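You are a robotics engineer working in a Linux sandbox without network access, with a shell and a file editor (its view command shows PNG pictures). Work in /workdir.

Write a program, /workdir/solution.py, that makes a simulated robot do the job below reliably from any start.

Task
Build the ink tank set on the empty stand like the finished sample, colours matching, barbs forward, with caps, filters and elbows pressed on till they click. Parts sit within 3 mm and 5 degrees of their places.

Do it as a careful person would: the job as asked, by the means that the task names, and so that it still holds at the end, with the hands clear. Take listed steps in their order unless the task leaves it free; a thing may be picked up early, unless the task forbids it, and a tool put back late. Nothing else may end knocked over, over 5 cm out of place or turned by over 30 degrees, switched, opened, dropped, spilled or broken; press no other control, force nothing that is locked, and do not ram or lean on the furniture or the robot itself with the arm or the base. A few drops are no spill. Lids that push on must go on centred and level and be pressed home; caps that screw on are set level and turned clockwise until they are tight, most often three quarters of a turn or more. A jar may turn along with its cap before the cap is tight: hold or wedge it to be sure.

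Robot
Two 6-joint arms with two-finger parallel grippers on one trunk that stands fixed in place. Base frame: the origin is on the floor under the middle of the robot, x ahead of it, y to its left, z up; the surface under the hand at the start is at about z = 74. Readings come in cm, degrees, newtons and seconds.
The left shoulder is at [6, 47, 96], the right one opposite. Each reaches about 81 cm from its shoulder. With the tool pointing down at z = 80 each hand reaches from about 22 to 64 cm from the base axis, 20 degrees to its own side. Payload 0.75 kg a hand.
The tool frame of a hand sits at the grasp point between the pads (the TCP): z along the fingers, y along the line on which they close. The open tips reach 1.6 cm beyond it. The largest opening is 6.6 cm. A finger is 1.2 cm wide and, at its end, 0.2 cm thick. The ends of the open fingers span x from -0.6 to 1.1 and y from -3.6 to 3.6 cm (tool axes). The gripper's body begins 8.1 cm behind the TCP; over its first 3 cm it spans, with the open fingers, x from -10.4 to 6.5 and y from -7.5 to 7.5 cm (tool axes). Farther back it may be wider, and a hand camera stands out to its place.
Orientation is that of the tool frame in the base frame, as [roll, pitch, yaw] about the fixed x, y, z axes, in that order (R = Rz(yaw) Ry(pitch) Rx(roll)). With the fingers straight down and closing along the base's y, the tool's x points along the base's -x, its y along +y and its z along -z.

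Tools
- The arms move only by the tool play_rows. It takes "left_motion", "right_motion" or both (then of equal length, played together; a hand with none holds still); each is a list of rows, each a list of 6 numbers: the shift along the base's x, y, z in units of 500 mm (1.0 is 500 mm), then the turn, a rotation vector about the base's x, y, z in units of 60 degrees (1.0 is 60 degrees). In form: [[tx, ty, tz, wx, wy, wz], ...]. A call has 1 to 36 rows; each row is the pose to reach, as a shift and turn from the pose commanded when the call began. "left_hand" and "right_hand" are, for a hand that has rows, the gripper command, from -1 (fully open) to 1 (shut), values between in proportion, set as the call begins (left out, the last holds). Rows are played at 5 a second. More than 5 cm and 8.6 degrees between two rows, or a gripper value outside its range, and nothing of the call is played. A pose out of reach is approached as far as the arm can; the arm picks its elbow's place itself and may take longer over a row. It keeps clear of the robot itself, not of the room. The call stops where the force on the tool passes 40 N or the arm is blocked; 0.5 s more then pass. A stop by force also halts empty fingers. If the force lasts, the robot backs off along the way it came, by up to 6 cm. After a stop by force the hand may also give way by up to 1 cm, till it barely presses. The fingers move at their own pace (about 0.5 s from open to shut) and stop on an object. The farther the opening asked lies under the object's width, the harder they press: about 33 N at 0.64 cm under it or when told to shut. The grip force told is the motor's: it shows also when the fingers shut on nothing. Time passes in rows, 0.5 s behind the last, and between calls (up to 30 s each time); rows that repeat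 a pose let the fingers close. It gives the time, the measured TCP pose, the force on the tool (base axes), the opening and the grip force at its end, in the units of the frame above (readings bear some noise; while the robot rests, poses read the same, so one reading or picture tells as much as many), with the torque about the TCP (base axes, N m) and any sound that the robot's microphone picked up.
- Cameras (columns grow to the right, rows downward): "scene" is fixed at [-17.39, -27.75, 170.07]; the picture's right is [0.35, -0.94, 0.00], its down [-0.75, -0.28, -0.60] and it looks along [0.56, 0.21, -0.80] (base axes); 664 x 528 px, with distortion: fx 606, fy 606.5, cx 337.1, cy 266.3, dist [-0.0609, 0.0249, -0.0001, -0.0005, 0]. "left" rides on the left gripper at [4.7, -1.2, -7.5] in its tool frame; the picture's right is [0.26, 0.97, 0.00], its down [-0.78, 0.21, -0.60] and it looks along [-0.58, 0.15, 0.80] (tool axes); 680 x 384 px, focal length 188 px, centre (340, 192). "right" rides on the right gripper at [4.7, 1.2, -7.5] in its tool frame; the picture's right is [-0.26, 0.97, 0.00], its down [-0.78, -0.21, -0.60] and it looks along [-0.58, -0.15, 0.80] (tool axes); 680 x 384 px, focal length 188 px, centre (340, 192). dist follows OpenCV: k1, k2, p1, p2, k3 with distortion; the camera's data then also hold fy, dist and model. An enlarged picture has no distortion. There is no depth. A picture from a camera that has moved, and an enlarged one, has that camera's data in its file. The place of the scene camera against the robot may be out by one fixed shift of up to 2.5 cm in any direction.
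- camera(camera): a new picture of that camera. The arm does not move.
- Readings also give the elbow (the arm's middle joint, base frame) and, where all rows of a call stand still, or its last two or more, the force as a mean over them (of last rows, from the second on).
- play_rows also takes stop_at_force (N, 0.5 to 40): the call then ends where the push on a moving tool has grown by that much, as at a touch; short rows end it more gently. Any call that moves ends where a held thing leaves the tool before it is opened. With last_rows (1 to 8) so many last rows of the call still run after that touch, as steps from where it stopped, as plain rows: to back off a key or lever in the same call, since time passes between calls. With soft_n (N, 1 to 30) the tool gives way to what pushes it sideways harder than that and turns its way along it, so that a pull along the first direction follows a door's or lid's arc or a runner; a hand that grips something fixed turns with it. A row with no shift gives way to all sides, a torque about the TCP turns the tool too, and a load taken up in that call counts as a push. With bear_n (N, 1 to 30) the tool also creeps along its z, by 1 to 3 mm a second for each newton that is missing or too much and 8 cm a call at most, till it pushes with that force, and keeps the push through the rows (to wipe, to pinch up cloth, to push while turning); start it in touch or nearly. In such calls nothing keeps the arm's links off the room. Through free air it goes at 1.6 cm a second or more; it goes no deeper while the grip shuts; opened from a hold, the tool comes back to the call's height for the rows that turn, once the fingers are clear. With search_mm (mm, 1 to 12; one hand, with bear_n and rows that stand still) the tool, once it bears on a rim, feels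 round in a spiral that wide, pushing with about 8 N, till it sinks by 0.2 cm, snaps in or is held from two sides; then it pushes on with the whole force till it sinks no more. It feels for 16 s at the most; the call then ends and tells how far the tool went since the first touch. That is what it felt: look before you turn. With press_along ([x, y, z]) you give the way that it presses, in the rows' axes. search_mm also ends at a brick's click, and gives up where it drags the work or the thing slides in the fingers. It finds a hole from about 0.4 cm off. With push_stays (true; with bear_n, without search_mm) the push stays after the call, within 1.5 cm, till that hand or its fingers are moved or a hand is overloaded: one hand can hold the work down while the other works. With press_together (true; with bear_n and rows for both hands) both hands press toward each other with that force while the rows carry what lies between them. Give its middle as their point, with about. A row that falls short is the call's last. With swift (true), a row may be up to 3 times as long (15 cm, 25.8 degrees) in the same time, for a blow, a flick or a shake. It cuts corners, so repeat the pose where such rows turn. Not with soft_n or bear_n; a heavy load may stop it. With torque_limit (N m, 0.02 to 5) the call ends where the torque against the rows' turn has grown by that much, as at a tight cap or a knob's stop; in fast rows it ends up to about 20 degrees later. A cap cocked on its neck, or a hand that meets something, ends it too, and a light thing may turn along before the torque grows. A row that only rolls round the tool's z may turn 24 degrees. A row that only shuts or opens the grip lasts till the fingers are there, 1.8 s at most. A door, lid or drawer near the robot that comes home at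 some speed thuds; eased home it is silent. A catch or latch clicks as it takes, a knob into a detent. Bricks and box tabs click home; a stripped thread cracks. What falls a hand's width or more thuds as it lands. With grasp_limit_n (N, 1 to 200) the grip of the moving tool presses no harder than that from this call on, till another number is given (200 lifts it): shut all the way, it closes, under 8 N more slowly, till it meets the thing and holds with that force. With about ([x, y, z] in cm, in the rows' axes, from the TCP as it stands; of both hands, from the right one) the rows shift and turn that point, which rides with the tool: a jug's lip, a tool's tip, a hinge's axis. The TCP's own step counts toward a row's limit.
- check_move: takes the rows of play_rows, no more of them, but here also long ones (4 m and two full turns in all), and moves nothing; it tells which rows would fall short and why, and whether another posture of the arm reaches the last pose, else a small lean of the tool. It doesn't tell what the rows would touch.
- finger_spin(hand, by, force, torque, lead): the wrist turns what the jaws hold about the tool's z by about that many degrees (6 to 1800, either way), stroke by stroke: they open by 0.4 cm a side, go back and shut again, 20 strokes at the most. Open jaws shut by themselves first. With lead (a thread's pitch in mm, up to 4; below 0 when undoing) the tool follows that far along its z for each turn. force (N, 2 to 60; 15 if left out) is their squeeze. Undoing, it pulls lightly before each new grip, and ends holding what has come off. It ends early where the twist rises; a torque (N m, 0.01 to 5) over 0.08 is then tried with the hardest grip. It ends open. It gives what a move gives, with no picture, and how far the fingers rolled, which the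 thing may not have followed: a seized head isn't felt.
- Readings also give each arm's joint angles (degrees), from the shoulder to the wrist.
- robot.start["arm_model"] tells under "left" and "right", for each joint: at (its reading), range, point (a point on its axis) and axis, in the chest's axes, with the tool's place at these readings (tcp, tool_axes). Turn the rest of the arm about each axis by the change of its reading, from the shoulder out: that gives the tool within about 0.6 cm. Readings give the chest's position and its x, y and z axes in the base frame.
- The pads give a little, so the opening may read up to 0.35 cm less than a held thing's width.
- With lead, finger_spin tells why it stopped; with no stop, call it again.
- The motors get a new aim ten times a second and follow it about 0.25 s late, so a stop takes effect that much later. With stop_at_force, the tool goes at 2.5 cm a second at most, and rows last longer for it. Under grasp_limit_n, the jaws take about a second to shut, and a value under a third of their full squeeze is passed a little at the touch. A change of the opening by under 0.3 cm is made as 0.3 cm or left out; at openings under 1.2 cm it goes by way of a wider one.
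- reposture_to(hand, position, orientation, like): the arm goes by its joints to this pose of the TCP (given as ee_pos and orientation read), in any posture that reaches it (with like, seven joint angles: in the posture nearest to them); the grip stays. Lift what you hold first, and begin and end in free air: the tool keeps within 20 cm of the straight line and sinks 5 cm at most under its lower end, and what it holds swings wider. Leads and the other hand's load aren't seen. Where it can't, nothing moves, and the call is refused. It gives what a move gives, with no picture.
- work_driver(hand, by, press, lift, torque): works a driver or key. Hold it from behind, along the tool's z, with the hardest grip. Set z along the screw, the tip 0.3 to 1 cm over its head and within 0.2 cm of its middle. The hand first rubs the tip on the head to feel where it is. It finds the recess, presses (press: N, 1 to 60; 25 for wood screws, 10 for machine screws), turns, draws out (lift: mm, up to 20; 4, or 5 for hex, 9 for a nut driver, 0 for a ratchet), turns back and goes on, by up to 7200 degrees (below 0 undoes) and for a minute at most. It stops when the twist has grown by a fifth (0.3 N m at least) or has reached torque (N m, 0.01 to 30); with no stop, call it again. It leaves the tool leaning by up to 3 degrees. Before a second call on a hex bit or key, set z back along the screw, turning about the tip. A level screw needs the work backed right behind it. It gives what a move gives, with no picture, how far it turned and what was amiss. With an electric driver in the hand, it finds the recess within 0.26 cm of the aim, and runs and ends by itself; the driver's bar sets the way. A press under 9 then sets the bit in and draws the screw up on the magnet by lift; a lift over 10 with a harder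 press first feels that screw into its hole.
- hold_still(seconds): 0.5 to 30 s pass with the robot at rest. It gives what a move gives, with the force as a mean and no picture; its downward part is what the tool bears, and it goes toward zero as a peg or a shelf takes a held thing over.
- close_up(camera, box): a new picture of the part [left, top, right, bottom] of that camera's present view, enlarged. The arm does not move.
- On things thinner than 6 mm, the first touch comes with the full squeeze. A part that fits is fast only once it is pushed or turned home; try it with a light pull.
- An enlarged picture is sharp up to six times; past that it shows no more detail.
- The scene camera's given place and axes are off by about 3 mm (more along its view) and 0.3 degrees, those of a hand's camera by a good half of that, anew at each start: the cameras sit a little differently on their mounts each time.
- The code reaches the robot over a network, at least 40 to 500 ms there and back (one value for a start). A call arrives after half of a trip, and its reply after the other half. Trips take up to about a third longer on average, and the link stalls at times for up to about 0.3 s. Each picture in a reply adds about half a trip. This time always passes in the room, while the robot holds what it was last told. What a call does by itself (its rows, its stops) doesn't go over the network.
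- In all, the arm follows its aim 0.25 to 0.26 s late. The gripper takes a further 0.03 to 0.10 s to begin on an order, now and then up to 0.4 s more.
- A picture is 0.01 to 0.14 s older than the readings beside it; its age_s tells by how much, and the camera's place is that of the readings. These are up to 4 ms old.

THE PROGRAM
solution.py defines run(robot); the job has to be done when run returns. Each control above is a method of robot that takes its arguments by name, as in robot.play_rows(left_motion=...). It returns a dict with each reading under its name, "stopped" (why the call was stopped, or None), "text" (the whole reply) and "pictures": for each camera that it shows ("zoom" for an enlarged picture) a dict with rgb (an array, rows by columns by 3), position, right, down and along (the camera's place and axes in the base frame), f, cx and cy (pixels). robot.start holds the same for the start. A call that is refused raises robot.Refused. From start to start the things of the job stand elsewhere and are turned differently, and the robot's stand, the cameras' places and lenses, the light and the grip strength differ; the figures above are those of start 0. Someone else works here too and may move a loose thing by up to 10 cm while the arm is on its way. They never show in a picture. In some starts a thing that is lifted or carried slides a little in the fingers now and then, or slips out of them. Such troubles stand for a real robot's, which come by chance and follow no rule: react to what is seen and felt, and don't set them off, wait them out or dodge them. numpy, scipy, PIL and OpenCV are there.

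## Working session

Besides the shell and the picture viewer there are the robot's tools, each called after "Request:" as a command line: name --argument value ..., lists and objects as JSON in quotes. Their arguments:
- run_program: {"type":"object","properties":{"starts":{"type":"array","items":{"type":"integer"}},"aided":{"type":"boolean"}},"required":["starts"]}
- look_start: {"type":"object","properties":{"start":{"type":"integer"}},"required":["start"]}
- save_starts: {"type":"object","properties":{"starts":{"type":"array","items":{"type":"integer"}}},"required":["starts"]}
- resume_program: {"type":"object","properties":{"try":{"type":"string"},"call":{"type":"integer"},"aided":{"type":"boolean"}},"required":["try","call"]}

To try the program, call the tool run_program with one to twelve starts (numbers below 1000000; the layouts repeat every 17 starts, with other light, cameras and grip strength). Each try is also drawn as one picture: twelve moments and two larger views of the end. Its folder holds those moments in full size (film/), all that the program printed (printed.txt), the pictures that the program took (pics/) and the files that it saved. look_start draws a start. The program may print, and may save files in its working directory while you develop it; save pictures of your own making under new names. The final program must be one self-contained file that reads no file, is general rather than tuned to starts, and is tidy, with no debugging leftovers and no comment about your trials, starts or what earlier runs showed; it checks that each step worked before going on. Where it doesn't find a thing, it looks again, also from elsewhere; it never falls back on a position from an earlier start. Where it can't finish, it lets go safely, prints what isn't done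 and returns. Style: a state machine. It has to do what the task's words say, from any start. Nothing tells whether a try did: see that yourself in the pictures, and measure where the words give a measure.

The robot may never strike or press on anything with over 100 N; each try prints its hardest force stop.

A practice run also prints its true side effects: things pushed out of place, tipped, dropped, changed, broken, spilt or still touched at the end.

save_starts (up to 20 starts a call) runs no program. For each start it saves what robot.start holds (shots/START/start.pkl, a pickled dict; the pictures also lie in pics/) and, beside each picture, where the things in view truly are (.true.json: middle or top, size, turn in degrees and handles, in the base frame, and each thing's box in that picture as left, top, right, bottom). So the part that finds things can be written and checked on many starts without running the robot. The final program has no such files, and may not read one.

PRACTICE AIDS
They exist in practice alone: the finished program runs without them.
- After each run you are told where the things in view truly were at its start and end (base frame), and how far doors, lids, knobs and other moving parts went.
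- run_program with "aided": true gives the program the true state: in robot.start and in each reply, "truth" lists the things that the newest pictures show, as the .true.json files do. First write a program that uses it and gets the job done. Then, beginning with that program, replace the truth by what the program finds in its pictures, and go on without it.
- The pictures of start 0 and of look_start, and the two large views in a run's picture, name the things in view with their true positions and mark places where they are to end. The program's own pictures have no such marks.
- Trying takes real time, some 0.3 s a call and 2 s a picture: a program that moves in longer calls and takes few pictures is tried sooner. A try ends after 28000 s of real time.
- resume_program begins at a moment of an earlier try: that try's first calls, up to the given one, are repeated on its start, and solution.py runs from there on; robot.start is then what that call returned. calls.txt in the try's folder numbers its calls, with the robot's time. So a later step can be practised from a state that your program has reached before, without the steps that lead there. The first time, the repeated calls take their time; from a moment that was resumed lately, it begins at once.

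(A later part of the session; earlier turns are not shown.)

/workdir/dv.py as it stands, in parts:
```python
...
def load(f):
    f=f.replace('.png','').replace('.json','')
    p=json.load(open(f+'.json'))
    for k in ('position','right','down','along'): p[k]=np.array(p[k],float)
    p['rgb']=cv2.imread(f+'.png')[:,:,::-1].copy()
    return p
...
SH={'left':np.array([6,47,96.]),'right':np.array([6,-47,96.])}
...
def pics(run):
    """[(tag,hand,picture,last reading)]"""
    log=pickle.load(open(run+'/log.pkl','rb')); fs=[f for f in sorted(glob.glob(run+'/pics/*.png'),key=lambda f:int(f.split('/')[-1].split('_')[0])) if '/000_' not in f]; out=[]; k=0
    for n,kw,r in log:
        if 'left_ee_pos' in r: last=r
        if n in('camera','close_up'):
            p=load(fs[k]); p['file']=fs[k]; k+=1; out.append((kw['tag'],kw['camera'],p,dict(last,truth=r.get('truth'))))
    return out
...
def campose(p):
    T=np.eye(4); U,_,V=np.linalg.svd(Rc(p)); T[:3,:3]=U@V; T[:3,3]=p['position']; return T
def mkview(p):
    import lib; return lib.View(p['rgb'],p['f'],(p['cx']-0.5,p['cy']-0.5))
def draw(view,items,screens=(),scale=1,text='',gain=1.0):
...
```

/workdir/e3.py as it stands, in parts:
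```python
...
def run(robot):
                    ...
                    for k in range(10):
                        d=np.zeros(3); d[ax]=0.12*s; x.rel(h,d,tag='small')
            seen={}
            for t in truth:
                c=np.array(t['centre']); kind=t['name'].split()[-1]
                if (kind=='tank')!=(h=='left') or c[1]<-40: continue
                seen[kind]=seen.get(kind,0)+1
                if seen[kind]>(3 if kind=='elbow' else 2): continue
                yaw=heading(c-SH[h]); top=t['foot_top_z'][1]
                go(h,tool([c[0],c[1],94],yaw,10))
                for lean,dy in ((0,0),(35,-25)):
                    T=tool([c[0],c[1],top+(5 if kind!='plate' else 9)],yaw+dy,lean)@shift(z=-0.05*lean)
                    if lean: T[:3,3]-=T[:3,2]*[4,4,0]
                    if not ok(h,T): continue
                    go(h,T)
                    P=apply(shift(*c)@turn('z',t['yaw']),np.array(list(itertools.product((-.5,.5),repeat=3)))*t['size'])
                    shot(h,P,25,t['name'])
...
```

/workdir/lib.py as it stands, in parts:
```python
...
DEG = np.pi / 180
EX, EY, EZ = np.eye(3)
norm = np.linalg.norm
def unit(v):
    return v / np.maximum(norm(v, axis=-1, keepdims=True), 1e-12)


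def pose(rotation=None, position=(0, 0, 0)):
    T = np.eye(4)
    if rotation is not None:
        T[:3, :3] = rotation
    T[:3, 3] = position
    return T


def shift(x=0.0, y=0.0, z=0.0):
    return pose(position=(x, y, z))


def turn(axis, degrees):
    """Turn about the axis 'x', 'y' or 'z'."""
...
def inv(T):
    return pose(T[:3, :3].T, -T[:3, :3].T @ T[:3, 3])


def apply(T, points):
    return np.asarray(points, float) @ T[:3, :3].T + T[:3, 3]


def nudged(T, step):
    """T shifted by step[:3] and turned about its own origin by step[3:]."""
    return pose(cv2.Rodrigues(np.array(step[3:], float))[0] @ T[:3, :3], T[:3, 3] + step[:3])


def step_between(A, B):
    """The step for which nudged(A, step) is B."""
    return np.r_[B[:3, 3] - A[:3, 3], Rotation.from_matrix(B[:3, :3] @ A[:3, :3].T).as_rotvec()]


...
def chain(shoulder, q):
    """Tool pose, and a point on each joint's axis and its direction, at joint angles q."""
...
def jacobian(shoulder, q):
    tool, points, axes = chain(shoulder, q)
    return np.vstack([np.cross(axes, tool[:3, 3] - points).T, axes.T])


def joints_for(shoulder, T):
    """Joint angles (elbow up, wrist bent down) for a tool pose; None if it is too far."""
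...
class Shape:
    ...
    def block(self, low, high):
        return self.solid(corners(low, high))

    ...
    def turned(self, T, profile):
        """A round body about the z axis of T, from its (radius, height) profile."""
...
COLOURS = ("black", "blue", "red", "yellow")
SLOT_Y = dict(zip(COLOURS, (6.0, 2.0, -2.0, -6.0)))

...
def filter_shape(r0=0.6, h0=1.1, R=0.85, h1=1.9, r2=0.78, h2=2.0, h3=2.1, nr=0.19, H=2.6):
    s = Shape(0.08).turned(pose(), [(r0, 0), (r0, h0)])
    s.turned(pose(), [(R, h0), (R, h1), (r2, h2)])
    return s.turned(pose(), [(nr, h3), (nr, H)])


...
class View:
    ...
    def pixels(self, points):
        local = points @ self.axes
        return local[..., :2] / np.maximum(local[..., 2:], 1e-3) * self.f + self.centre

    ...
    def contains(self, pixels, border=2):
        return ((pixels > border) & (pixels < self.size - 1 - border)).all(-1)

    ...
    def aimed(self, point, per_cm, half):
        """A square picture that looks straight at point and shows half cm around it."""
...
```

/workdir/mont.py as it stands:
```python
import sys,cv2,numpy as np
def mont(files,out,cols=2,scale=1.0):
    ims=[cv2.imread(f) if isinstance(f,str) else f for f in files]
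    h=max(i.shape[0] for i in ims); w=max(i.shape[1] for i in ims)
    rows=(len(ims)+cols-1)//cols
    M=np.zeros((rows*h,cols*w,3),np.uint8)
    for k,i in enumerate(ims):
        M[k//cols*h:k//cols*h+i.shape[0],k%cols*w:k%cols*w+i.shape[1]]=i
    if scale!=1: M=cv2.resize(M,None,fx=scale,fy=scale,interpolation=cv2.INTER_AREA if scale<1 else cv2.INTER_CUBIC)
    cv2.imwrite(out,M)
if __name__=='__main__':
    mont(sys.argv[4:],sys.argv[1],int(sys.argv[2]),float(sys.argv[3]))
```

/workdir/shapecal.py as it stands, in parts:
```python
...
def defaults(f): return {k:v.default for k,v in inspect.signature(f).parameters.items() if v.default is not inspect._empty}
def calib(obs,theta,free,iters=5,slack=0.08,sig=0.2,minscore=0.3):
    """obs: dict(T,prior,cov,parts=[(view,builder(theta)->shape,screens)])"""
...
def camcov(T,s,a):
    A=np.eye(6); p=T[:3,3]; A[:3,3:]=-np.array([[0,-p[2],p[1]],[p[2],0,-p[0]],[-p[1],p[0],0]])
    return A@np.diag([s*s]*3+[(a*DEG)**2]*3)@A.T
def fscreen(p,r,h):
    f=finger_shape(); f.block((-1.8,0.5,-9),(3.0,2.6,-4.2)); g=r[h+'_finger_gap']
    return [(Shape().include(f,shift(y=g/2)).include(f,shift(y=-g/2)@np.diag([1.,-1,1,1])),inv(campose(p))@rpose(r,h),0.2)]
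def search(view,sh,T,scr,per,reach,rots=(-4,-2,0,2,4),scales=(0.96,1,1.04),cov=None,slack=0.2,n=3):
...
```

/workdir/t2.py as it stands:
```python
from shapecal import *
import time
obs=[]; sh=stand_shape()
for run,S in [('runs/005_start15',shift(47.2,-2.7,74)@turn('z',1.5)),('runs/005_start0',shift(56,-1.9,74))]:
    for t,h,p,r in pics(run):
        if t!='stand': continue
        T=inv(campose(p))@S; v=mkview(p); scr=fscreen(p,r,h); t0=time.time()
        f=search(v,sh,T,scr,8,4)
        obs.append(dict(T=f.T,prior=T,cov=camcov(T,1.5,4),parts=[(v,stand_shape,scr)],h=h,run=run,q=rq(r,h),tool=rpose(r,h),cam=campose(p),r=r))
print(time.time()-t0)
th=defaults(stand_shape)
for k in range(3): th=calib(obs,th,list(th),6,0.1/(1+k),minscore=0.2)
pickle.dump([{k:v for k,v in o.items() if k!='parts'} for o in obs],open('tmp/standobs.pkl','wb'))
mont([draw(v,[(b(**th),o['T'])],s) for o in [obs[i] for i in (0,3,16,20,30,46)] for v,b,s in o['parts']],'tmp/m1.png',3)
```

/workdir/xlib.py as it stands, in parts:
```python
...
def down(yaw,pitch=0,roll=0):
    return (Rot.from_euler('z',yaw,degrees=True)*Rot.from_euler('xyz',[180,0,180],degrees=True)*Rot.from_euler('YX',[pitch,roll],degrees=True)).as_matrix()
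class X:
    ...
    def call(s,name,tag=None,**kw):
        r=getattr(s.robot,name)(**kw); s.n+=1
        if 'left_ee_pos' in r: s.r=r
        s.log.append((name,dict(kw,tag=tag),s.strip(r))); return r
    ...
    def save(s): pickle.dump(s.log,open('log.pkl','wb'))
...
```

View /workdir/tmp/m1.png

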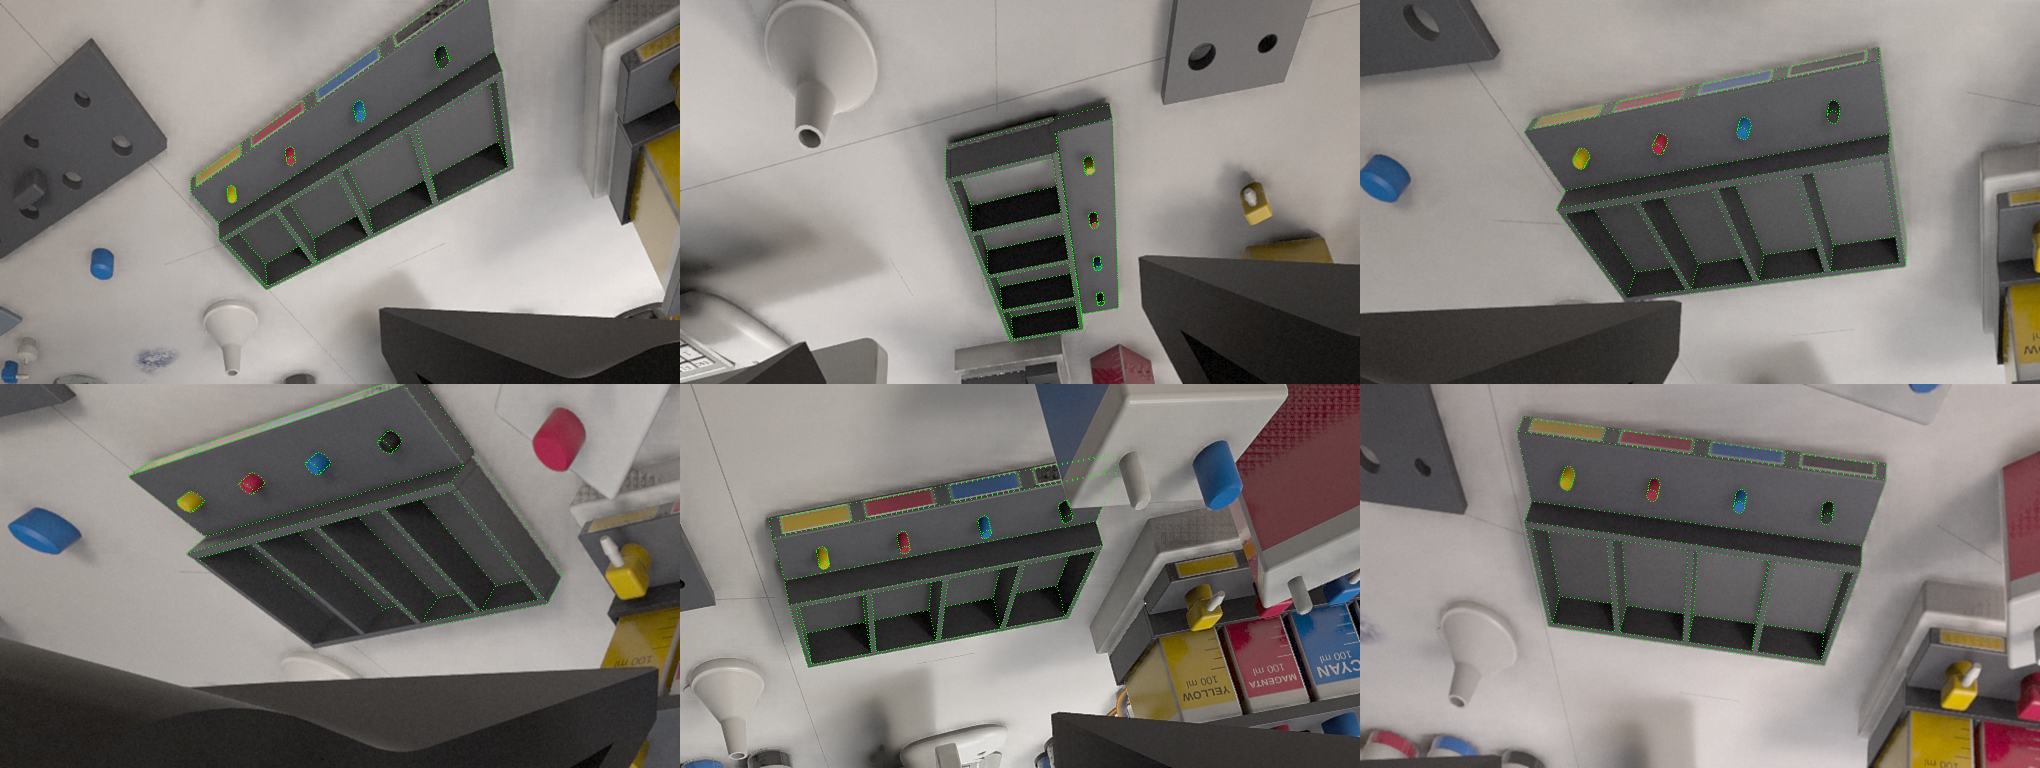

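```bash
cd /workdir; python3 - <<'E'
from dv import *
g=lambda im:(255*(im/255)**0.6).astype(np.uint8)
z=cv2.imread('runs/003_start0/pics/004_zoom.png'); y=cv2.imread('runs/003_start0/pics/003_zoom.png'); w=cv2.imread('runs/005_start15/pics/119_zoom.png')[::-1,::-1]; x=cv2.imread('runs/003_start0/pics/005_zoom.png')
mont([cv2.resize(g(a),(450,450),interpolation=cv2.INTER_CUBIC) for a in (z[300:460,420:580],y[90:270,320:500],w[30:200,320:490],x[340:510,280:450])],'tmp/m1.png',4)
E
```

```text
(no output)
```

View /workdir/tmp/m1.png

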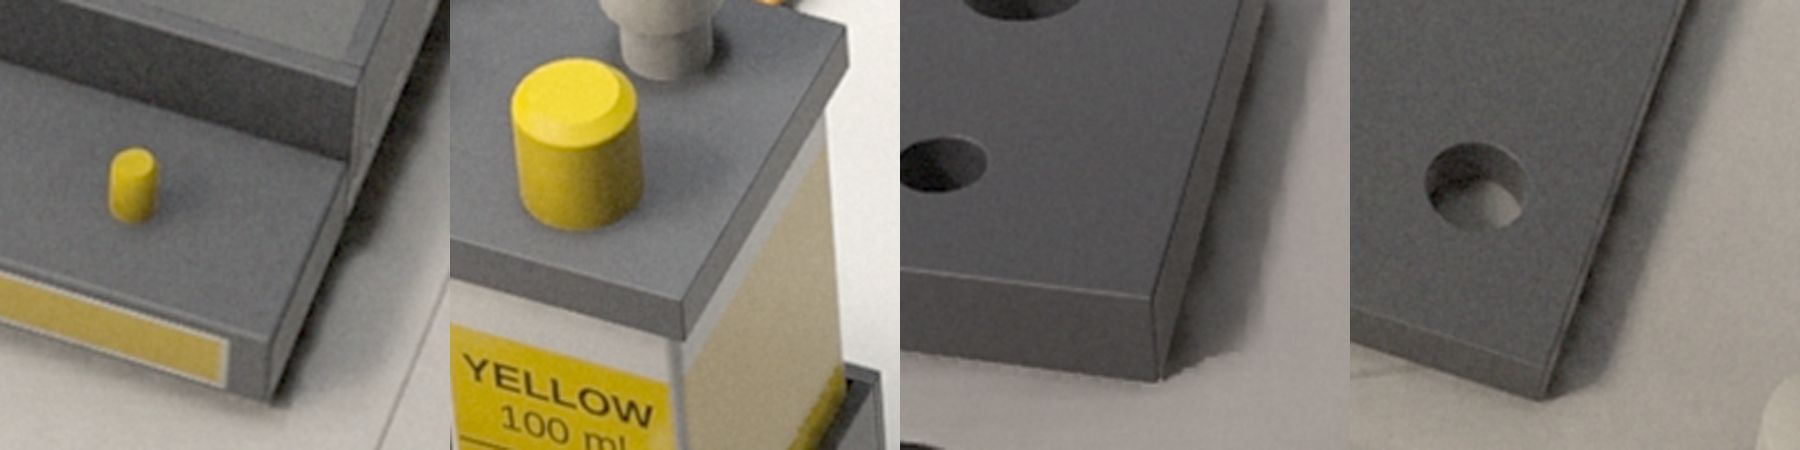

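```bash
cd /workdir; sed -i 's/(6.0, 2.0, -2.0, -6.0)/(6.09, 2.03, -2.03, -6.09)/; s/def stand_shape(.*/def stand_shape(W=8.27, D=2.98, F=5.78, L=1.4, H=2.88, px=2.68, py=1.88, floor=0.7, pegx=4.48, pr=0.25, ph=0.82, lw=1.65, l0=0.25, l1=1.15):/' src/d_models.py; cat src/[a-e]_*.py > lib.py; python3 t2.py | grep W=
cat > t3.py <<'E'
from shapecal import *
import sys
ims=[]
for kind,build,per in [('cap',cap_shape,25),('filter',filter_shape,25),('elbow',elbow_shape,25),('tank',tank_shape,10),('plate',plate_shape,8)]:
    obs=[]; sh=build()
    for run in ['runs/005_start15','runs/005_start0']:
        truth=pickle.load(open(run+'/log.pkl','rb'))[0][2]['truth']
        for t,h,p,r in pics(run):
            if not t.endswith(kind): continue
            tr=min([a for a in truth if a['name']==t],key=lambda a:norm(np.subtract(a['centre'],r[h+'_ee_pos'])))
            if tr['tilt']: continue
            v=mkview(p); scr=fscreen(p,r,h); fs=[]
            for dy in ((90,-90) if kind in('elbow','tank','plate') else (0,)):
                T=inv(campose(p))@shift(*tr['centre'][:2],tr['foot_top_z'][0])@turn('z',tr['yaw']+dy)@shift(-sh.middle[0])
                fs.append((search(v,sh,T,scr,per,1.6,slack=0.25 if per<20 else 0.12),T,dy))
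            f,T,dy=max(fs,key=lambda a:a[0].score); print(dy,end=' ')
            obs.append(dict(T=f.T,prior=T,cov=camcov(T,0.5,3),parts=[(v,build,scr)]))
    truth=pickle.load(open('runs/005_start0/log.pkl','rb'))[0][2]['truth']
    for k in range(3,10):
        p=load(f'runs/003_start0/pics/00{k}_zoom'); v=mkview(p)
        for tr in truth:
            if tr['name'].endswith(kind) and not tr['tilt']:
                T=inv(campose(p))@shift(.7,.25)@shift(*tr['centre'][:2],tr['foot_top_z'][0])@turn('z',tr['yaw']+dy)@shift(-sh.middle[0])
                if v.contains(v.pixels(apply(T,sh.vertices))).all():
                    cov=np.diag([.5,.5,.5,.007,.007,.007])**2; f=search(v,sh,T,(),per,0.7,(0,),(1,),cov,0.12)
                    obs.append(dict(T=f.T,prior=T,cov=cov,parts=[(v,build,())]))
    th=defaults(build); fixed={'cap':['R'],'filter':['R'],'elbow':['H'],'tank':['top'],'plate':[]}[kind]
    print(kind)
    for k in range(2): th=calib(obs,th,[k for k in th if k not in fixed],8,(0.1 if per>20 else 0.2)/(1+k),minscore=0.2)
    for o in obs[:5]+obs[-1:]:
        v,b,s=o['parts'][0]; a=v.aimed(apply(o['T'],sh.middle),160/sh.radius,sh.radius); ims.append(draw(a,[(b(**th),o['T'])],s))
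mont(ims,'tmp/m1.png',6)
E
python3 t3.py
```

```text
W=8.257(0.003), D=2.988(0.002), F=5.860(0.003), L=1.091(0.005), H=2.559(0.005), px=2.684(0.003), py=1.882(0.001), floor=0.398(0.006), pegx=4.491(0.004), pr=0.246(0.001), ph=0.830(0.005), lw=1.679(0.003), l0=0.117(0.006), l1=1.023(0.006)
W=8.260(0.003), D=2.987(0.002), F=5.863(0.003), L=1.029(0.005), H=2.499(0.005), px=2.684(0.003), py=1.882(0.001), floor=0.339(0.006), pegx=4.490(0.004), pr=0.246(0.001), ph=0.831(0.005), lw=1.680(0.003), l0=0.067(0.006), l1=0.974(0.006)
W=8.259(0.003), D=2.988(0.002), F=5.869(0.004), L=0.994(0.005), H=2.464(0.005), px=2.685(0.003), py=1.882(0.001), floor=0.302(0.006), pegx=4.492(0.004), pr=0.247(0.001), ph=0.830(0.006), lw=1.680(0.003), l0=0.039(0.006), l1=0.946(0.006)
0 0 0 0 0 0 cap
scores [0.65 0.48 0.68 0.73 0.72 0.2  0.69 0.63 0.67]
h=1.487(0.019), r=0.635(0.004), H=1.852(0.021)
scores [0.66 0.49 0.7  0.74 0.73 0.25 0.68 0.62 0.66]
h=1.488(0.017), r=0.636(0.003), H=1.862(0.019)
0 0 0 0 filter
scores [0.66 0.74 0.5  0.59 0.65]
r0=0.603(0.019), h0=1.011(0.064), h1=1.908(0.060), r2=0.846(0.003), h2=1.909(0.060), h3=2.050(0.067), nr=0.177(0.004), H=2.638(0.064)
scores [0.67 0.74 0.5  0.6  0.65]
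r0=0.604(0.021), h0=1.004(0.069), h1=1.902(0.064), r2=0.847(0.003), h2=1.903(0.064), h3=2.041(0.070), nr=0.176(0.004), H=2.634(0.067)
90 90 90 90 90 90 elbow
scores [0.66 0.76 0.75 0.74 0.78 0.68 0.7 ]
R=0.652(0.007), h=0.903(0.019), c=0.639(0.006), c0=0.805(0.022), r=0.177(0.023), bz=1.407(0.017), br=0.238(0.004), b1=1.246(0.011), b2=1.754(0.013), r1=0.297(0.007), r2=0.175(0.007)
scores [0.66 0.76 0.74 0.77 0.79 0.69 0.71]
R=0.652(0.007), h=0.908(0.019), c=0.641(0.006), c0=0.805(0.022), r=0.182(0.023), bz=1.402(0.017), br=0.240(0.005), b1=1.246(0.011), b2=1.754(0.013), r1=0.299(0.007), r2=0.175(0.007)
90 90 90 90 90 90 90 90 tank
scores [0.67 0.83 0.67 0.82 0.63 0.86 0.64 0.84 0.8 ]
X=2.607(0.010), Y=1.797(0.007), H=8.120(0.015), r=0.228(0.016), nx=1.359(0.009), vx=1.460(0.010), nr=0.489(0.004), vr=0.277(0.004), vtop=9.492(0.028), i0=0.183(0.029), i1=7.041(0.021), ix=2.470(0.011), iy=1.656(0.008)
scores [0.66 0.83 0.66 0.82 0.63 0.87 0.64 0.85 0.8 ]
X=2.606(0.010), Y=1.797(0.007), H=8.111(0.015), r=0.226(0.016), nx=1.362(0.009), vx=1.459(0.010), nr=0.487(0.004), vr=0.278(0.004), vtop=9.585(0.025), i0=0.182(0.029), i1=7.030(0.021), ix=2.470(0.011), iy=1.656(0.008)
90 90 90 90 plate
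scores [0.84 0.87 0.86 0.25 0.73]
X=2.847(0.007), Y=8.165(0.013), H=0.747(0.022), nx=1.354(0.010), vx=1.486(0.010), nr=0.596(0.007), vr=0.393(0.006), hx=0.375(0.018), hy=1.135(0.033), top=2.267(0.060), r=0.253(0.107)
scores [0.85 0.87 0.87 0.32 0.74]
X=2.847(0.007), Y=8.166(0.013), H=0.744(0.022), nx=1.355(0.010), vx=1.487(0.010), nr=0.597(0.007), vr=0.393(0.006), hx=0.393(0.019), hy=1.136(0.034), top=2.257(0.062), r=0.278(0.110)
```

View /workdir/tmp/m1.png

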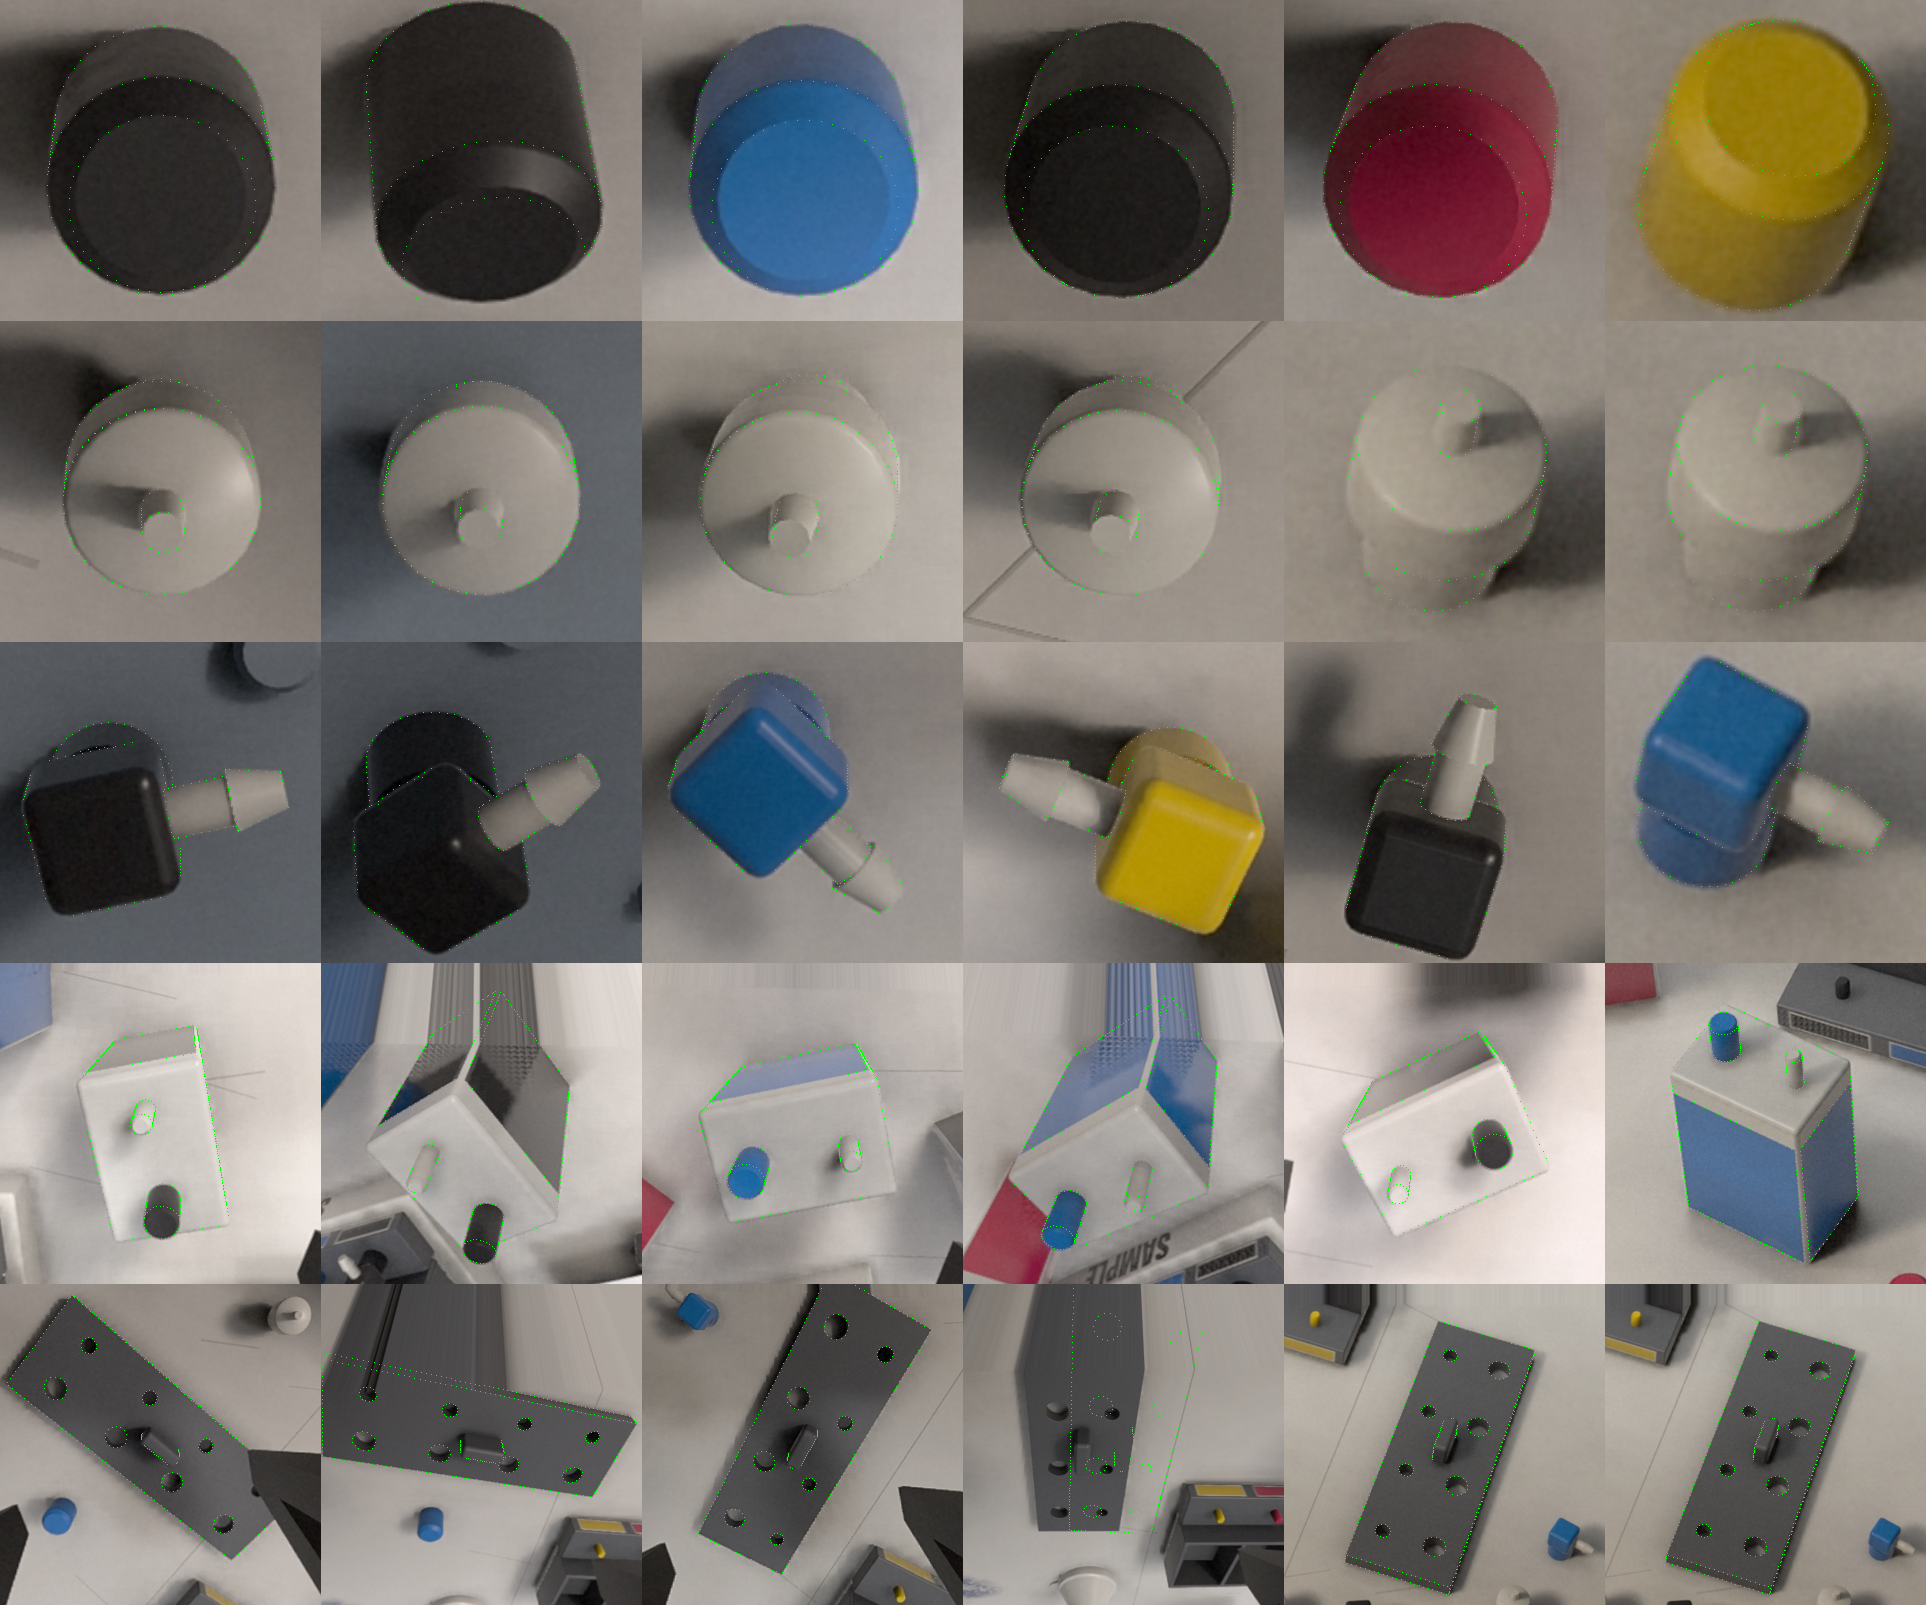

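```bash
cd /workdir; sed -i 's/(6.09, 2.03, -2.03, -6.09)/(6.0, 2.0, -2.0, -6.0)/; s/def stand_shape(.*/def stand_shape(W=8.145, D=2.95, F=5.75, L=1.1, H=2.55, px=2.65, py=1.85, floor=0.42, pegx=4.425, pr=0.245, ph=0.81, lw=1.65, l0=0.13, l1=1.03):/; s/def cap_shape(.*/def cap_shape(R=0.8, h=1.45, r=0.55, H=1.7):/; s/def tank_shape(.*/def tank_shape(X=2.6, Y=1.8, H=8.1, r=0.22, nx=1.35, vx=1.46, nr=0.487, vr=0.278, top=9.6, vtop=9.6, i0=0.18, i1=7.03, ix=2.47, iy=1.66):/; s/def plate_shape(.*/def plate_shape(X=2.8, Y=8.05, H=0.75, nx=1.35, vx=1.46, nr=0.59, vr=0.39, hx=0.39, hy=1.12, top=2.25, r=0.25):/; s/def elbow_shape(.*/def elbow_shape(R=0.65, h=0.9, c=0.64, c0=0.8, H=2.0, r=0.18, bz=1.4, br=0.24, b1=1.25, b2=1.75, r1=0.3, r2=0.175):/' src/d_models.py
python3 - <<'E'
import re
s=open('src/d_models.py').read()
s=re.sub(r'def filter_shape.*?\n\n\n','''def filter_shape(r0=0.6, h0=1.0, R=0.85, h1=1.9, h3=2.04, n0=0.21, nr=0.176, H=2.62):
    s = Shape(0.08).turned(pose(), [(r0, 0), (r0, h0)])
    s.turned(pose(), [(R, h0), (R, h1)])
    return s.turned(pose(), [(n0, h3), (nr, H)])


''',s,flags=re.S)
open('src/d_models.py','w').write(s)
E
cat src/[a-e]_*.py > lib.py; python3 t2.py | grep W= | tail -1; python3 t3.py | grep = | sed -n '2p;4p'
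cat > t4.py <<'E'
from shapecal import *
from scipy.optimize import least_squares
O=pickle.load(open('tmp/standobs.pkl','rb'))
MC={('runs/005_start15','left'):[-0.055,0.269,-0.016],('runs/005_start15','right'):[-0.092,0.056,-0.065],('runs/005_start0','left'):[-0.053,0.058,-0.159],('runs/005_start0','right'):[0.204,0.061,-0.094]}
def grav(h,q):
    T,P,A=chain(SH[h],q)
    ms=[(0.8,P[1]*.3+P[2]*.7,1),(0.75,(P[2]+P[4])/2,2),(0.95,P[4]+T[:3,2]*9-T[:3,0]*0.8,5)]
    return np.array([sum(np.cross(c-P[j],[0,0,-m*.0981])@A[j] for m,c,k in ms if j<=k) for j in range(6)])
PL=[]
for run,S0 in [('runs/005_start15',[47.2,-2.7,74,1.5]),('runs/005_start0',[56,-1.9,74,0])]:
    obs=[o for o in O if o['run']==run and o['score']>0.62]
    for o in obs: o['g']=grav(o['h'],o['q']); o['M']=shift(*MC[run,o['h']])@inv(o['tool'])@o['cam']; o['seen']=inv(o['T'])@inv(o['M'])
    for name,so,sc,sb in [('none',1e-4,1e-4,1e-4),('offs',4,1e-4,1e-4),('offs+comp',4,1,1e-4),('offs+comp+backlash',4,1,1)]:
        def res(x,raw=False):
            S=shift(*x[:3])@turn('z',x[3]); R=[]
            for o in obs:
                p=x[4:22] if o['h']=='left' else x[22:40]
                dq=(p[:6]*so+p[6:12]*sc*o['g']+p[12:]*sb*np.tanh(o['g']/0.05))*DEG
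                T=chain(SH[o['h']],o['q']+dq)[0]@inv(chain(SH[o['h']],o['q'])[0])@o['tool']
                R.append(step_between(T,S@o['seen'])/[1,1,1,DEG,DEG,DEG])
            R=np.array(R)
            return R if raw else np.r_[(R/[.05,.05,.05,.15,.15,.15]).ravel(),x[4:],(x[2]-74)/.3]
        s=least_squares(res,np.r_[S0,np.zeros(36)],loss='soft_l1',max_nfev=15); R=res(s.x,1)
        print(run,name,s.x[:4],'rms',np.sqrt((R**2).mean(0)),'med',np.median(abs(R),0))
        if name!='none':
            for k in(4,22): print('    ',s.x[k:k+6]*so,s.x[k+6:k+12]*sc,s.x[k+12:k+18]*sb)
E
python3 t4.py
```

```text
W=8.136(0.003), D=2.947(0.003), F=5.789(0.004), L=0.948(0.005), H=2.394(0.005), px=2.648(0.003), py=1.855(0.001), floor=0.263(0.007), pegx=4.429(0.004), pr=0.243(0.001), ph=0.816(0.005), lw=1.655(0.003), l0=0.012(0.006), l1=0.905(0.006)
h=1.492(0.018), r=0.635(0.003), H=1.863(0.020)
r0=0.611(0.020), h0=0.997(0.068), h1=1.875(0.064), h3=2.111(0.069), n0=0.208(0.006), nr=0.164(0.005), H=2.606(0.067)
runs/005_start15 none [45.276 -2.191 74.424 -1.666] rms [0.455 0.349 0.398 2.995 1.914 0.906] med [0.2   0.276 0.236 3.111 0.784 0.479]
runs/005_start15 offs [46.212 -2.25  74.085  0.928] rms [0.307 0.207 0.176 0.36  0.651 0.287] med [0.309 0.09  0.104 0.248 0.333 0.121]
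     [ 1.422  0.38  -0.585 -3.814 -0.798 -0.009] [-0. -0. -0. -0. -0. -0.] [ 0.  0. -0.  0. -0.  0.]
     [-1.001  0.985 -0.562 -1.612  1.164 -4.045] [-0.  0. -0. -0.  0. -0.] [ 0.  0. -0. -0.  0. -0.]
runs/005_start15 offs+comp [45.125 -2.345 74.51  -0.339] rms [0.074 0.048 0.088 0.121 0.152 0.144] med [0.037 0.024 0.034 0.065 0.09  0.053]
     [ 0.961 -1.152 -0.318 -4.362 -0.738  1.102] [-0.     0.019  0.262  0.093 -0.464  0.007] [-0.  0.  0.  0.  0.  0.]
     [ 0.18  -0.106 -0.364 -1.686  1.907 -1.741] [ 0.     0.01   0.143  0.118 -0.017  0.012] [ 0. -0. -0.  0. -0.  0.]
runs/005_start15 offs+comp+backlash [45.147 -2.314 74.531 -0.291] rms [0.071 0.052 0.091 0.202 0.153 0.133] med [0.044 0.031 0.037 0.114 0.09  0.102]
     [ 0.989 -1.178  0.135 -4.347 -0.762  1.09 ] [-0.     0.028  0.147  0.007 -0.317  0.003] [ 0.    -0.073  0.008  0.04   0.031  0.049]
     [ 0.144  0.105 -0.626 -1.652  1.734 -1.698] [ 0.    -0.025  0.217 -0.067  0.148  0.001] [-0.     0.007 -0.039  0.09   0.029  0.013]
runs/005_start0 none [55.612 -2.386 74.169 -0.442] rms [0.338 0.753 0.543 3.172 4.054 3.619] med [0.232 0.597 0.265 2.568 4.136 3.397]
runs/005_start0 offs [55.545 -1.722 74.212  0.357] rms [0.157 0.062 0.065 0.163 0.419 0.154] med [0.085 0.047 0.028 0.112 0.291 0.078]
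     [-0.77   0.642 -0.669  2.543  0.544  1.674] [-0. -0. -0.  0.  0.  0.] [-0.  0.  0.  0.  0. -0.]
     [ 2.648  0.804 -0.402 -6.355 -1.367 -0.128] [-0. -0. -0. -0. -0.  0.] [ 0. -0. -0. -0. -0. -0.]
runs/005_start0 offs+comp [55.605 -1.644 74.191  0.427] rms [0.158 0.067 0.046 0.109 0.421 0.175] med [0.089 0.042 0.026 0.07  0.205 0.079]
     [-0.69   0.888 -0.291  2.603  0.536  1.688] [-0.    -0.027 -0.101  0.266  0.275  0.01 ] [-0. -0. -0.  0.  0.  0.]
     [ 2.612  1.241 -0.952 -6.292 -1.302 -0.278] [ 0.    -0.037  0.098 -0.4   -0.418 -0.132] [ 0.  0. -0. -0. -0. -0.]
runs/005_start0 offs+comp+backlash [55.597 -1.652 74.186  0.435] rms [0.158 0.056 0.046 0.124 0.398 0.197] med [0.085 0.05  0.024 0.12  0.188 0.064]
     [-0.705  0.835 -0.204  2.626  0.533  1.67 ] [-0.    -0.024 -0.126 -0.144  0.088  0.002] [ 0.     0.051 -0.013  0.173  0.064  0.037]
     [ 2.64   1.103 -0.931 -6.322 -1.339 -0.228] [ 0.    -0.033  0.127  0.145 -0.145 -0.022] [-0.     0.067 -0.057 -0.213 -0.147 -0.463]
```

```bash
cd /workdir; cat > t4b.py <<'E'
exec(open('t4.py').read().split('PL=[]')[0])
def feats(o):
    q=o['q']; J=jacobian(SH[o['h']],q); T,P,A=chain(SH[o['h']],q); Z=np.zeros(3); R=T[:3,:3]
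    F={}
    F['comp']=J*o['g']*DEG*1.0
    F['gain']=J*(q-[0,.3,1.3,0,1.3,0])*0.03
    F['sin']=np.c_[J*np.sin(q),J*np.cos(q)]*DEG
    F['sin2']=np.c_[J*np.sin(2*q),J*np.cos(2*q)]*DEG*.5
    F['base']=np.array([np.r_[e,Z]*.5 for e in np.eye(3)]+[np.r_[np.cross(e,T[:3,3]-P[0]),e]*DEG for e in (EX,EY)]).T
    F['len']=np.array([np.r_[unit(P[2]-P[1]),Z],np.r_[unit(P[4]-P[2]),Z]]).T*.5
    F['tool']=np.block([[R*.3,0*R],[0*R,R*DEG]])
    tau=J.T@np.r_[np.array(o['r'][o['h']+'_wrist_force'])/100,o['r'][o['h']+'_ft_torque']]
    F['fric']=J*tau*DEG*.5
    return F
PL=[]
for run,S0 in [('runs/005_start15',[45.2,-2.7,74,0]),('runs/005_start0',[56,-1.9,74,0])]:
    obs=[o for o in O if o['run']==run and o['score']>0.62]
    for o in obs: o['g']=grav(o['h'],o['q']); o['M']=shift(*MC[run,o['h']])@inv(o['tool'])@o['cam']; o['seen']=inv(o['T'])@inv(o['M']); o['F']=feats(o)
    for names in [[],['comp'],['gain'],['sin'],['sin2'],['base'],['len'],['tool'],['fric'],['comp','gain'],['comp','base','tool','len'],list(obs[0]['F'])]:
        G=[np.hstack([np.zeros((6,0))]+[o['F'][k] for k in names]) for o in obs]; n=6+G[0].shape[1]; x=np.r_[S0,np.zeros(2*n)]
        sg=np.array([.05,.05,.05,.15*DEG,.15*DEG,.15*DEG])
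        for it in range(6):
            S=shift(*x[:3])@turn('z',x[3]); H=np.diag(np.r_[0,0,1/.09,0,np.ones(2*n)]); g=-H@np.r_[0,0,x[2]-74,0,x[4:]]; R=[]
            for o,f in zip(obs,G):
                k=4 if o['h']=='left' else 4+n; p=x[k:k+n]; q=o['q']+p[:6]*4*DEG
                T=nudged(chain(SH[o['h']],q)[0]@inv(chain(SH[o['h']],o['q'])[0])@o['tool'],f@p[6:])
                r=step_between(T,S@o['seen']); J=np.zeros((6,len(x))); J[:,k:k+6]=jacobian(SH[o['h']],q)*4*DEG; J[:,k+6:k+n]=f; J[:3,:3]=-np.eye(3); J[:,3]=-np.r_[np.cross(EZ,T[:3,3]-x[:3]),EZ]*DEG
                J/=sg[:,None]; H+=J.T@J; g+=J.T@(r/sg); R.append(r/[1,1,1,DEG,DEG,DEG])
            x+=np.linalg.solve(H,g)
        R=np.array(R); print(names,x[:4],'rms',np.sqrt((R**2).mean(0)))
        if names in(['comp'],['gain']): print('    ',x[4:4+n],'\n    ',x[4+n:])
E
python3 t4b.py
```

```text
[] [45.231 -2.335 74.502 -0.35 ] rms [0.067 0.048 0.085 0.173 0.162 0.144]
['comp'] [45.183 -2.311 74.499 -0.335] rms [0.064 0.046 0.084 0.156 0.146 0.142]
     [ 0.252 -0.252 -0.138 -1.089 -0.168  0.281  0.     0.005  0.32   0.036 -0.785  0.12 ] 
     [ 0.033 -0.005 -0.141 -0.411  0.476 -0.451  0.     0.008  0.159  0.069  0.086  0.195]
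['gain'] [45.183 -2.471 74.508 -0.437] rms [0.061 0.054 0.087 0.132 0.163 0.112]
     [ 0.167 -0.193  0.09  -1.085 -0.173  0.286 -0.158  0.079  0.094 -0.024  0.176 -0.006] 
     [-0.029 -0.041  0.097 -0.416  0.467 -0.44   0.102  0.006 -0.092 -0.035 -0.039 -0.003]
['sin'] [45.191 -2.477 74.49  -0.439] rms [0.059 0.054 0.085 0.133 0.16  0.105]
['sin2'] [45.21  -2.505 74.505 -0.458] rms [0.057 0.053 0.086 0.128 0.158 0.101]
['base'] [45.255 -2.507 74.21  -0.662] rms [0.056 0.033 0.062 0.129 0.159 0.088]
['len'] [45.201 -2.286 74.547 -0.338] rms [0.065 0.048 0.085 0.156 0.171 0.139]
['tool'] [45.251 -2.433 74.535 -0.59 ] rms [0.051 0.028 0.081 0.118 0.161 0.087]
['fric'] [45.212 -2.317 74.506 -0.323] rms [0.061 0.051 0.081 0.162 0.161 0.141]
['comp', 'gain'] [45.2   -2.407 74.498 -0.392] rms [0.057 0.051 0.086 0.127 0.157 0.111]
['comp', 'base', 'tool', 'len'] [45.087 -2.553 74.24  -0.742] rms [0.041 0.022 0.053 0.1   0.123 0.085]
['comp', 'gain', 'sin', 'sin2', 'base', 'len', 'tool', 'fric'] [44.997 -2.62  74.176 -0.761] rms [0.033 0.021 0.048 0.096 0.113 0.083]
[] [55.608 -1.657 74.341  0.314] rms [0.133 0.083 0.056 0.195 0.328 0.205]
['comp'] [55.638 -1.583 74.315  0.391] rms [0.125 0.082 0.049 0.16  0.346 0.207]
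     [-0.163  0.049  0.265  0.655  0.074  0.436  0.     0.011 -0.333  0.156  0.623 -0.005] 
     [ 0.665  0.302 -0.202 -1.582 -0.326 -0.069  0.    -0.039  0.023 -0.373 -0.268 -0.254]
['gain'] [56.078 -1.655 74.014  0.296] rms [0.055 0.059 0.054 0.16  0.247 0.183]
     [-0.223  0.249 -0.246  0.621  0.052  0.558 -0.378  0.315  0.521 -0.039  0.338 -0.026] 
     [ 0.714  0.395 -0.288 -1.574 -0.417 -0.139 -0.426 -0.144  0.143  0.144  0.108  0.046]
['sin'] [56.074 -1.731 73.988  0.226] rms [0.05  0.05  0.053 0.153 0.215 0.159]
['sin2'] [56.082 -1.586 74.019  0.343] rms [0.05  0.051 0.054 0.162 0.213 0.165]
['base'] [55.779 -1.816 74.223  0.125] rms [0.042 0.036 0.043 0.085 0.119 0.06 ]
['len'] [55.726 -1.814 74.749  0.288] rms [0.1   0.087 0.039 0.16  0.278 0.18 ]
['tool'] [55.504 -1.874 74.416  0.299] rms [0.056 0.034 0.038 0.067 0.109 0.077]
['fric'] [55.706 -1.679 74.307  0.304] rms [0.121 0.085 0.054 0.188 0.319 0.202]
['comp', 'gain'] [56.047 -1.703 73.965  0.277] rms [0.053 0.055 0.049 0.157 0.21  0.183]
['comp', 'base', 'tool', 'len'] [55.65  -1.94  74.208  0.131] rms [0.027 0.023 0.026 0.056 0.072 0.053]
['comp', 'gain', 'sin', 'sin2', 'base', 'len', 'tool', 'fric'] [55.595 -1.796 74.141  0.221] rms [0.02  0.017 0.018 0.052 0.055 0.046]
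```

```bash
cd /workdir
cat > e4.py <<'E'
SH={'left':np.array([6,47,96.]),'right':np.array([6,-47,96.])}
def tool(p,yaw,lean): return shift(*p)@turn('z',yaw)@turn('y',180-lean)
def run(robot):
    x=X(robot); rng=np.random.default_rng(1)
    C={h:pose(down(0),x.pose(h)[0]) for h in SH}
    def play(Q,tag):
        kw={}
        for h in Q:
            Ts=[chain(SH[h],q)[0] for q in Q[h]]
            kw[h+'_motion']=[list(step_between(C[h],T)/np.repeat([50,60*DEG],3)) for T in Ts]; C[h]=Ts[-1]
        x.call('play_rows',(tag,{h:Q[h][-1] for h in Q}),**kw)
    def qc(h): return joints_for(SH[h],C[h])
    try:
        for k,(p,yaw,lean) in enumerate([((48,13,94),40,15),((34,30,88),30,10)]):
            G={'left':joints_for(SH['left'],tool(p,-yaw,lean)),'right':joints_for(SH['right'],tool(np.array(p)*[1.1,-1,1],yaw,lean+20))}
            play({h:np.linspace(qc(h),G[h],15)[1:] for h in SH},'go')
            for i in range(24):
                n=[1,3,6][i%3]; hold=[0,2][i//3%2]
                d=rng.uniform(1.5,2.5,6)*(-1)**i*DEG*[1,1,-1,1,1,1]
                play({h:list(np.linspace(qc(h),G[h]+d,n+1)[1:])+[G[h]+d]*hold for h in SH},f'big{k}_{n}_{hold}')
            B=np.array([1,2.6,1.8,1,1,1])*DEG
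            for i in range(24):
                d=rng.uniform(-.2,.2,6)*DEG
                prof=[[1,1,0,0],[1,1,.5,.25,.1,0,0]][i//12]
                play({h:[G[h]+d-B*s for s in prof] for h in SH},f'fine{k}_{i//12}')
            x.call('hold_still',('hold',{h:qc(h) for h in SH}),seconds=10)
    finally: x.save()
E
cat xlib.py src/a_base.py src/b_kin.py e4.py > solution.py
```

```text
(no output)
```

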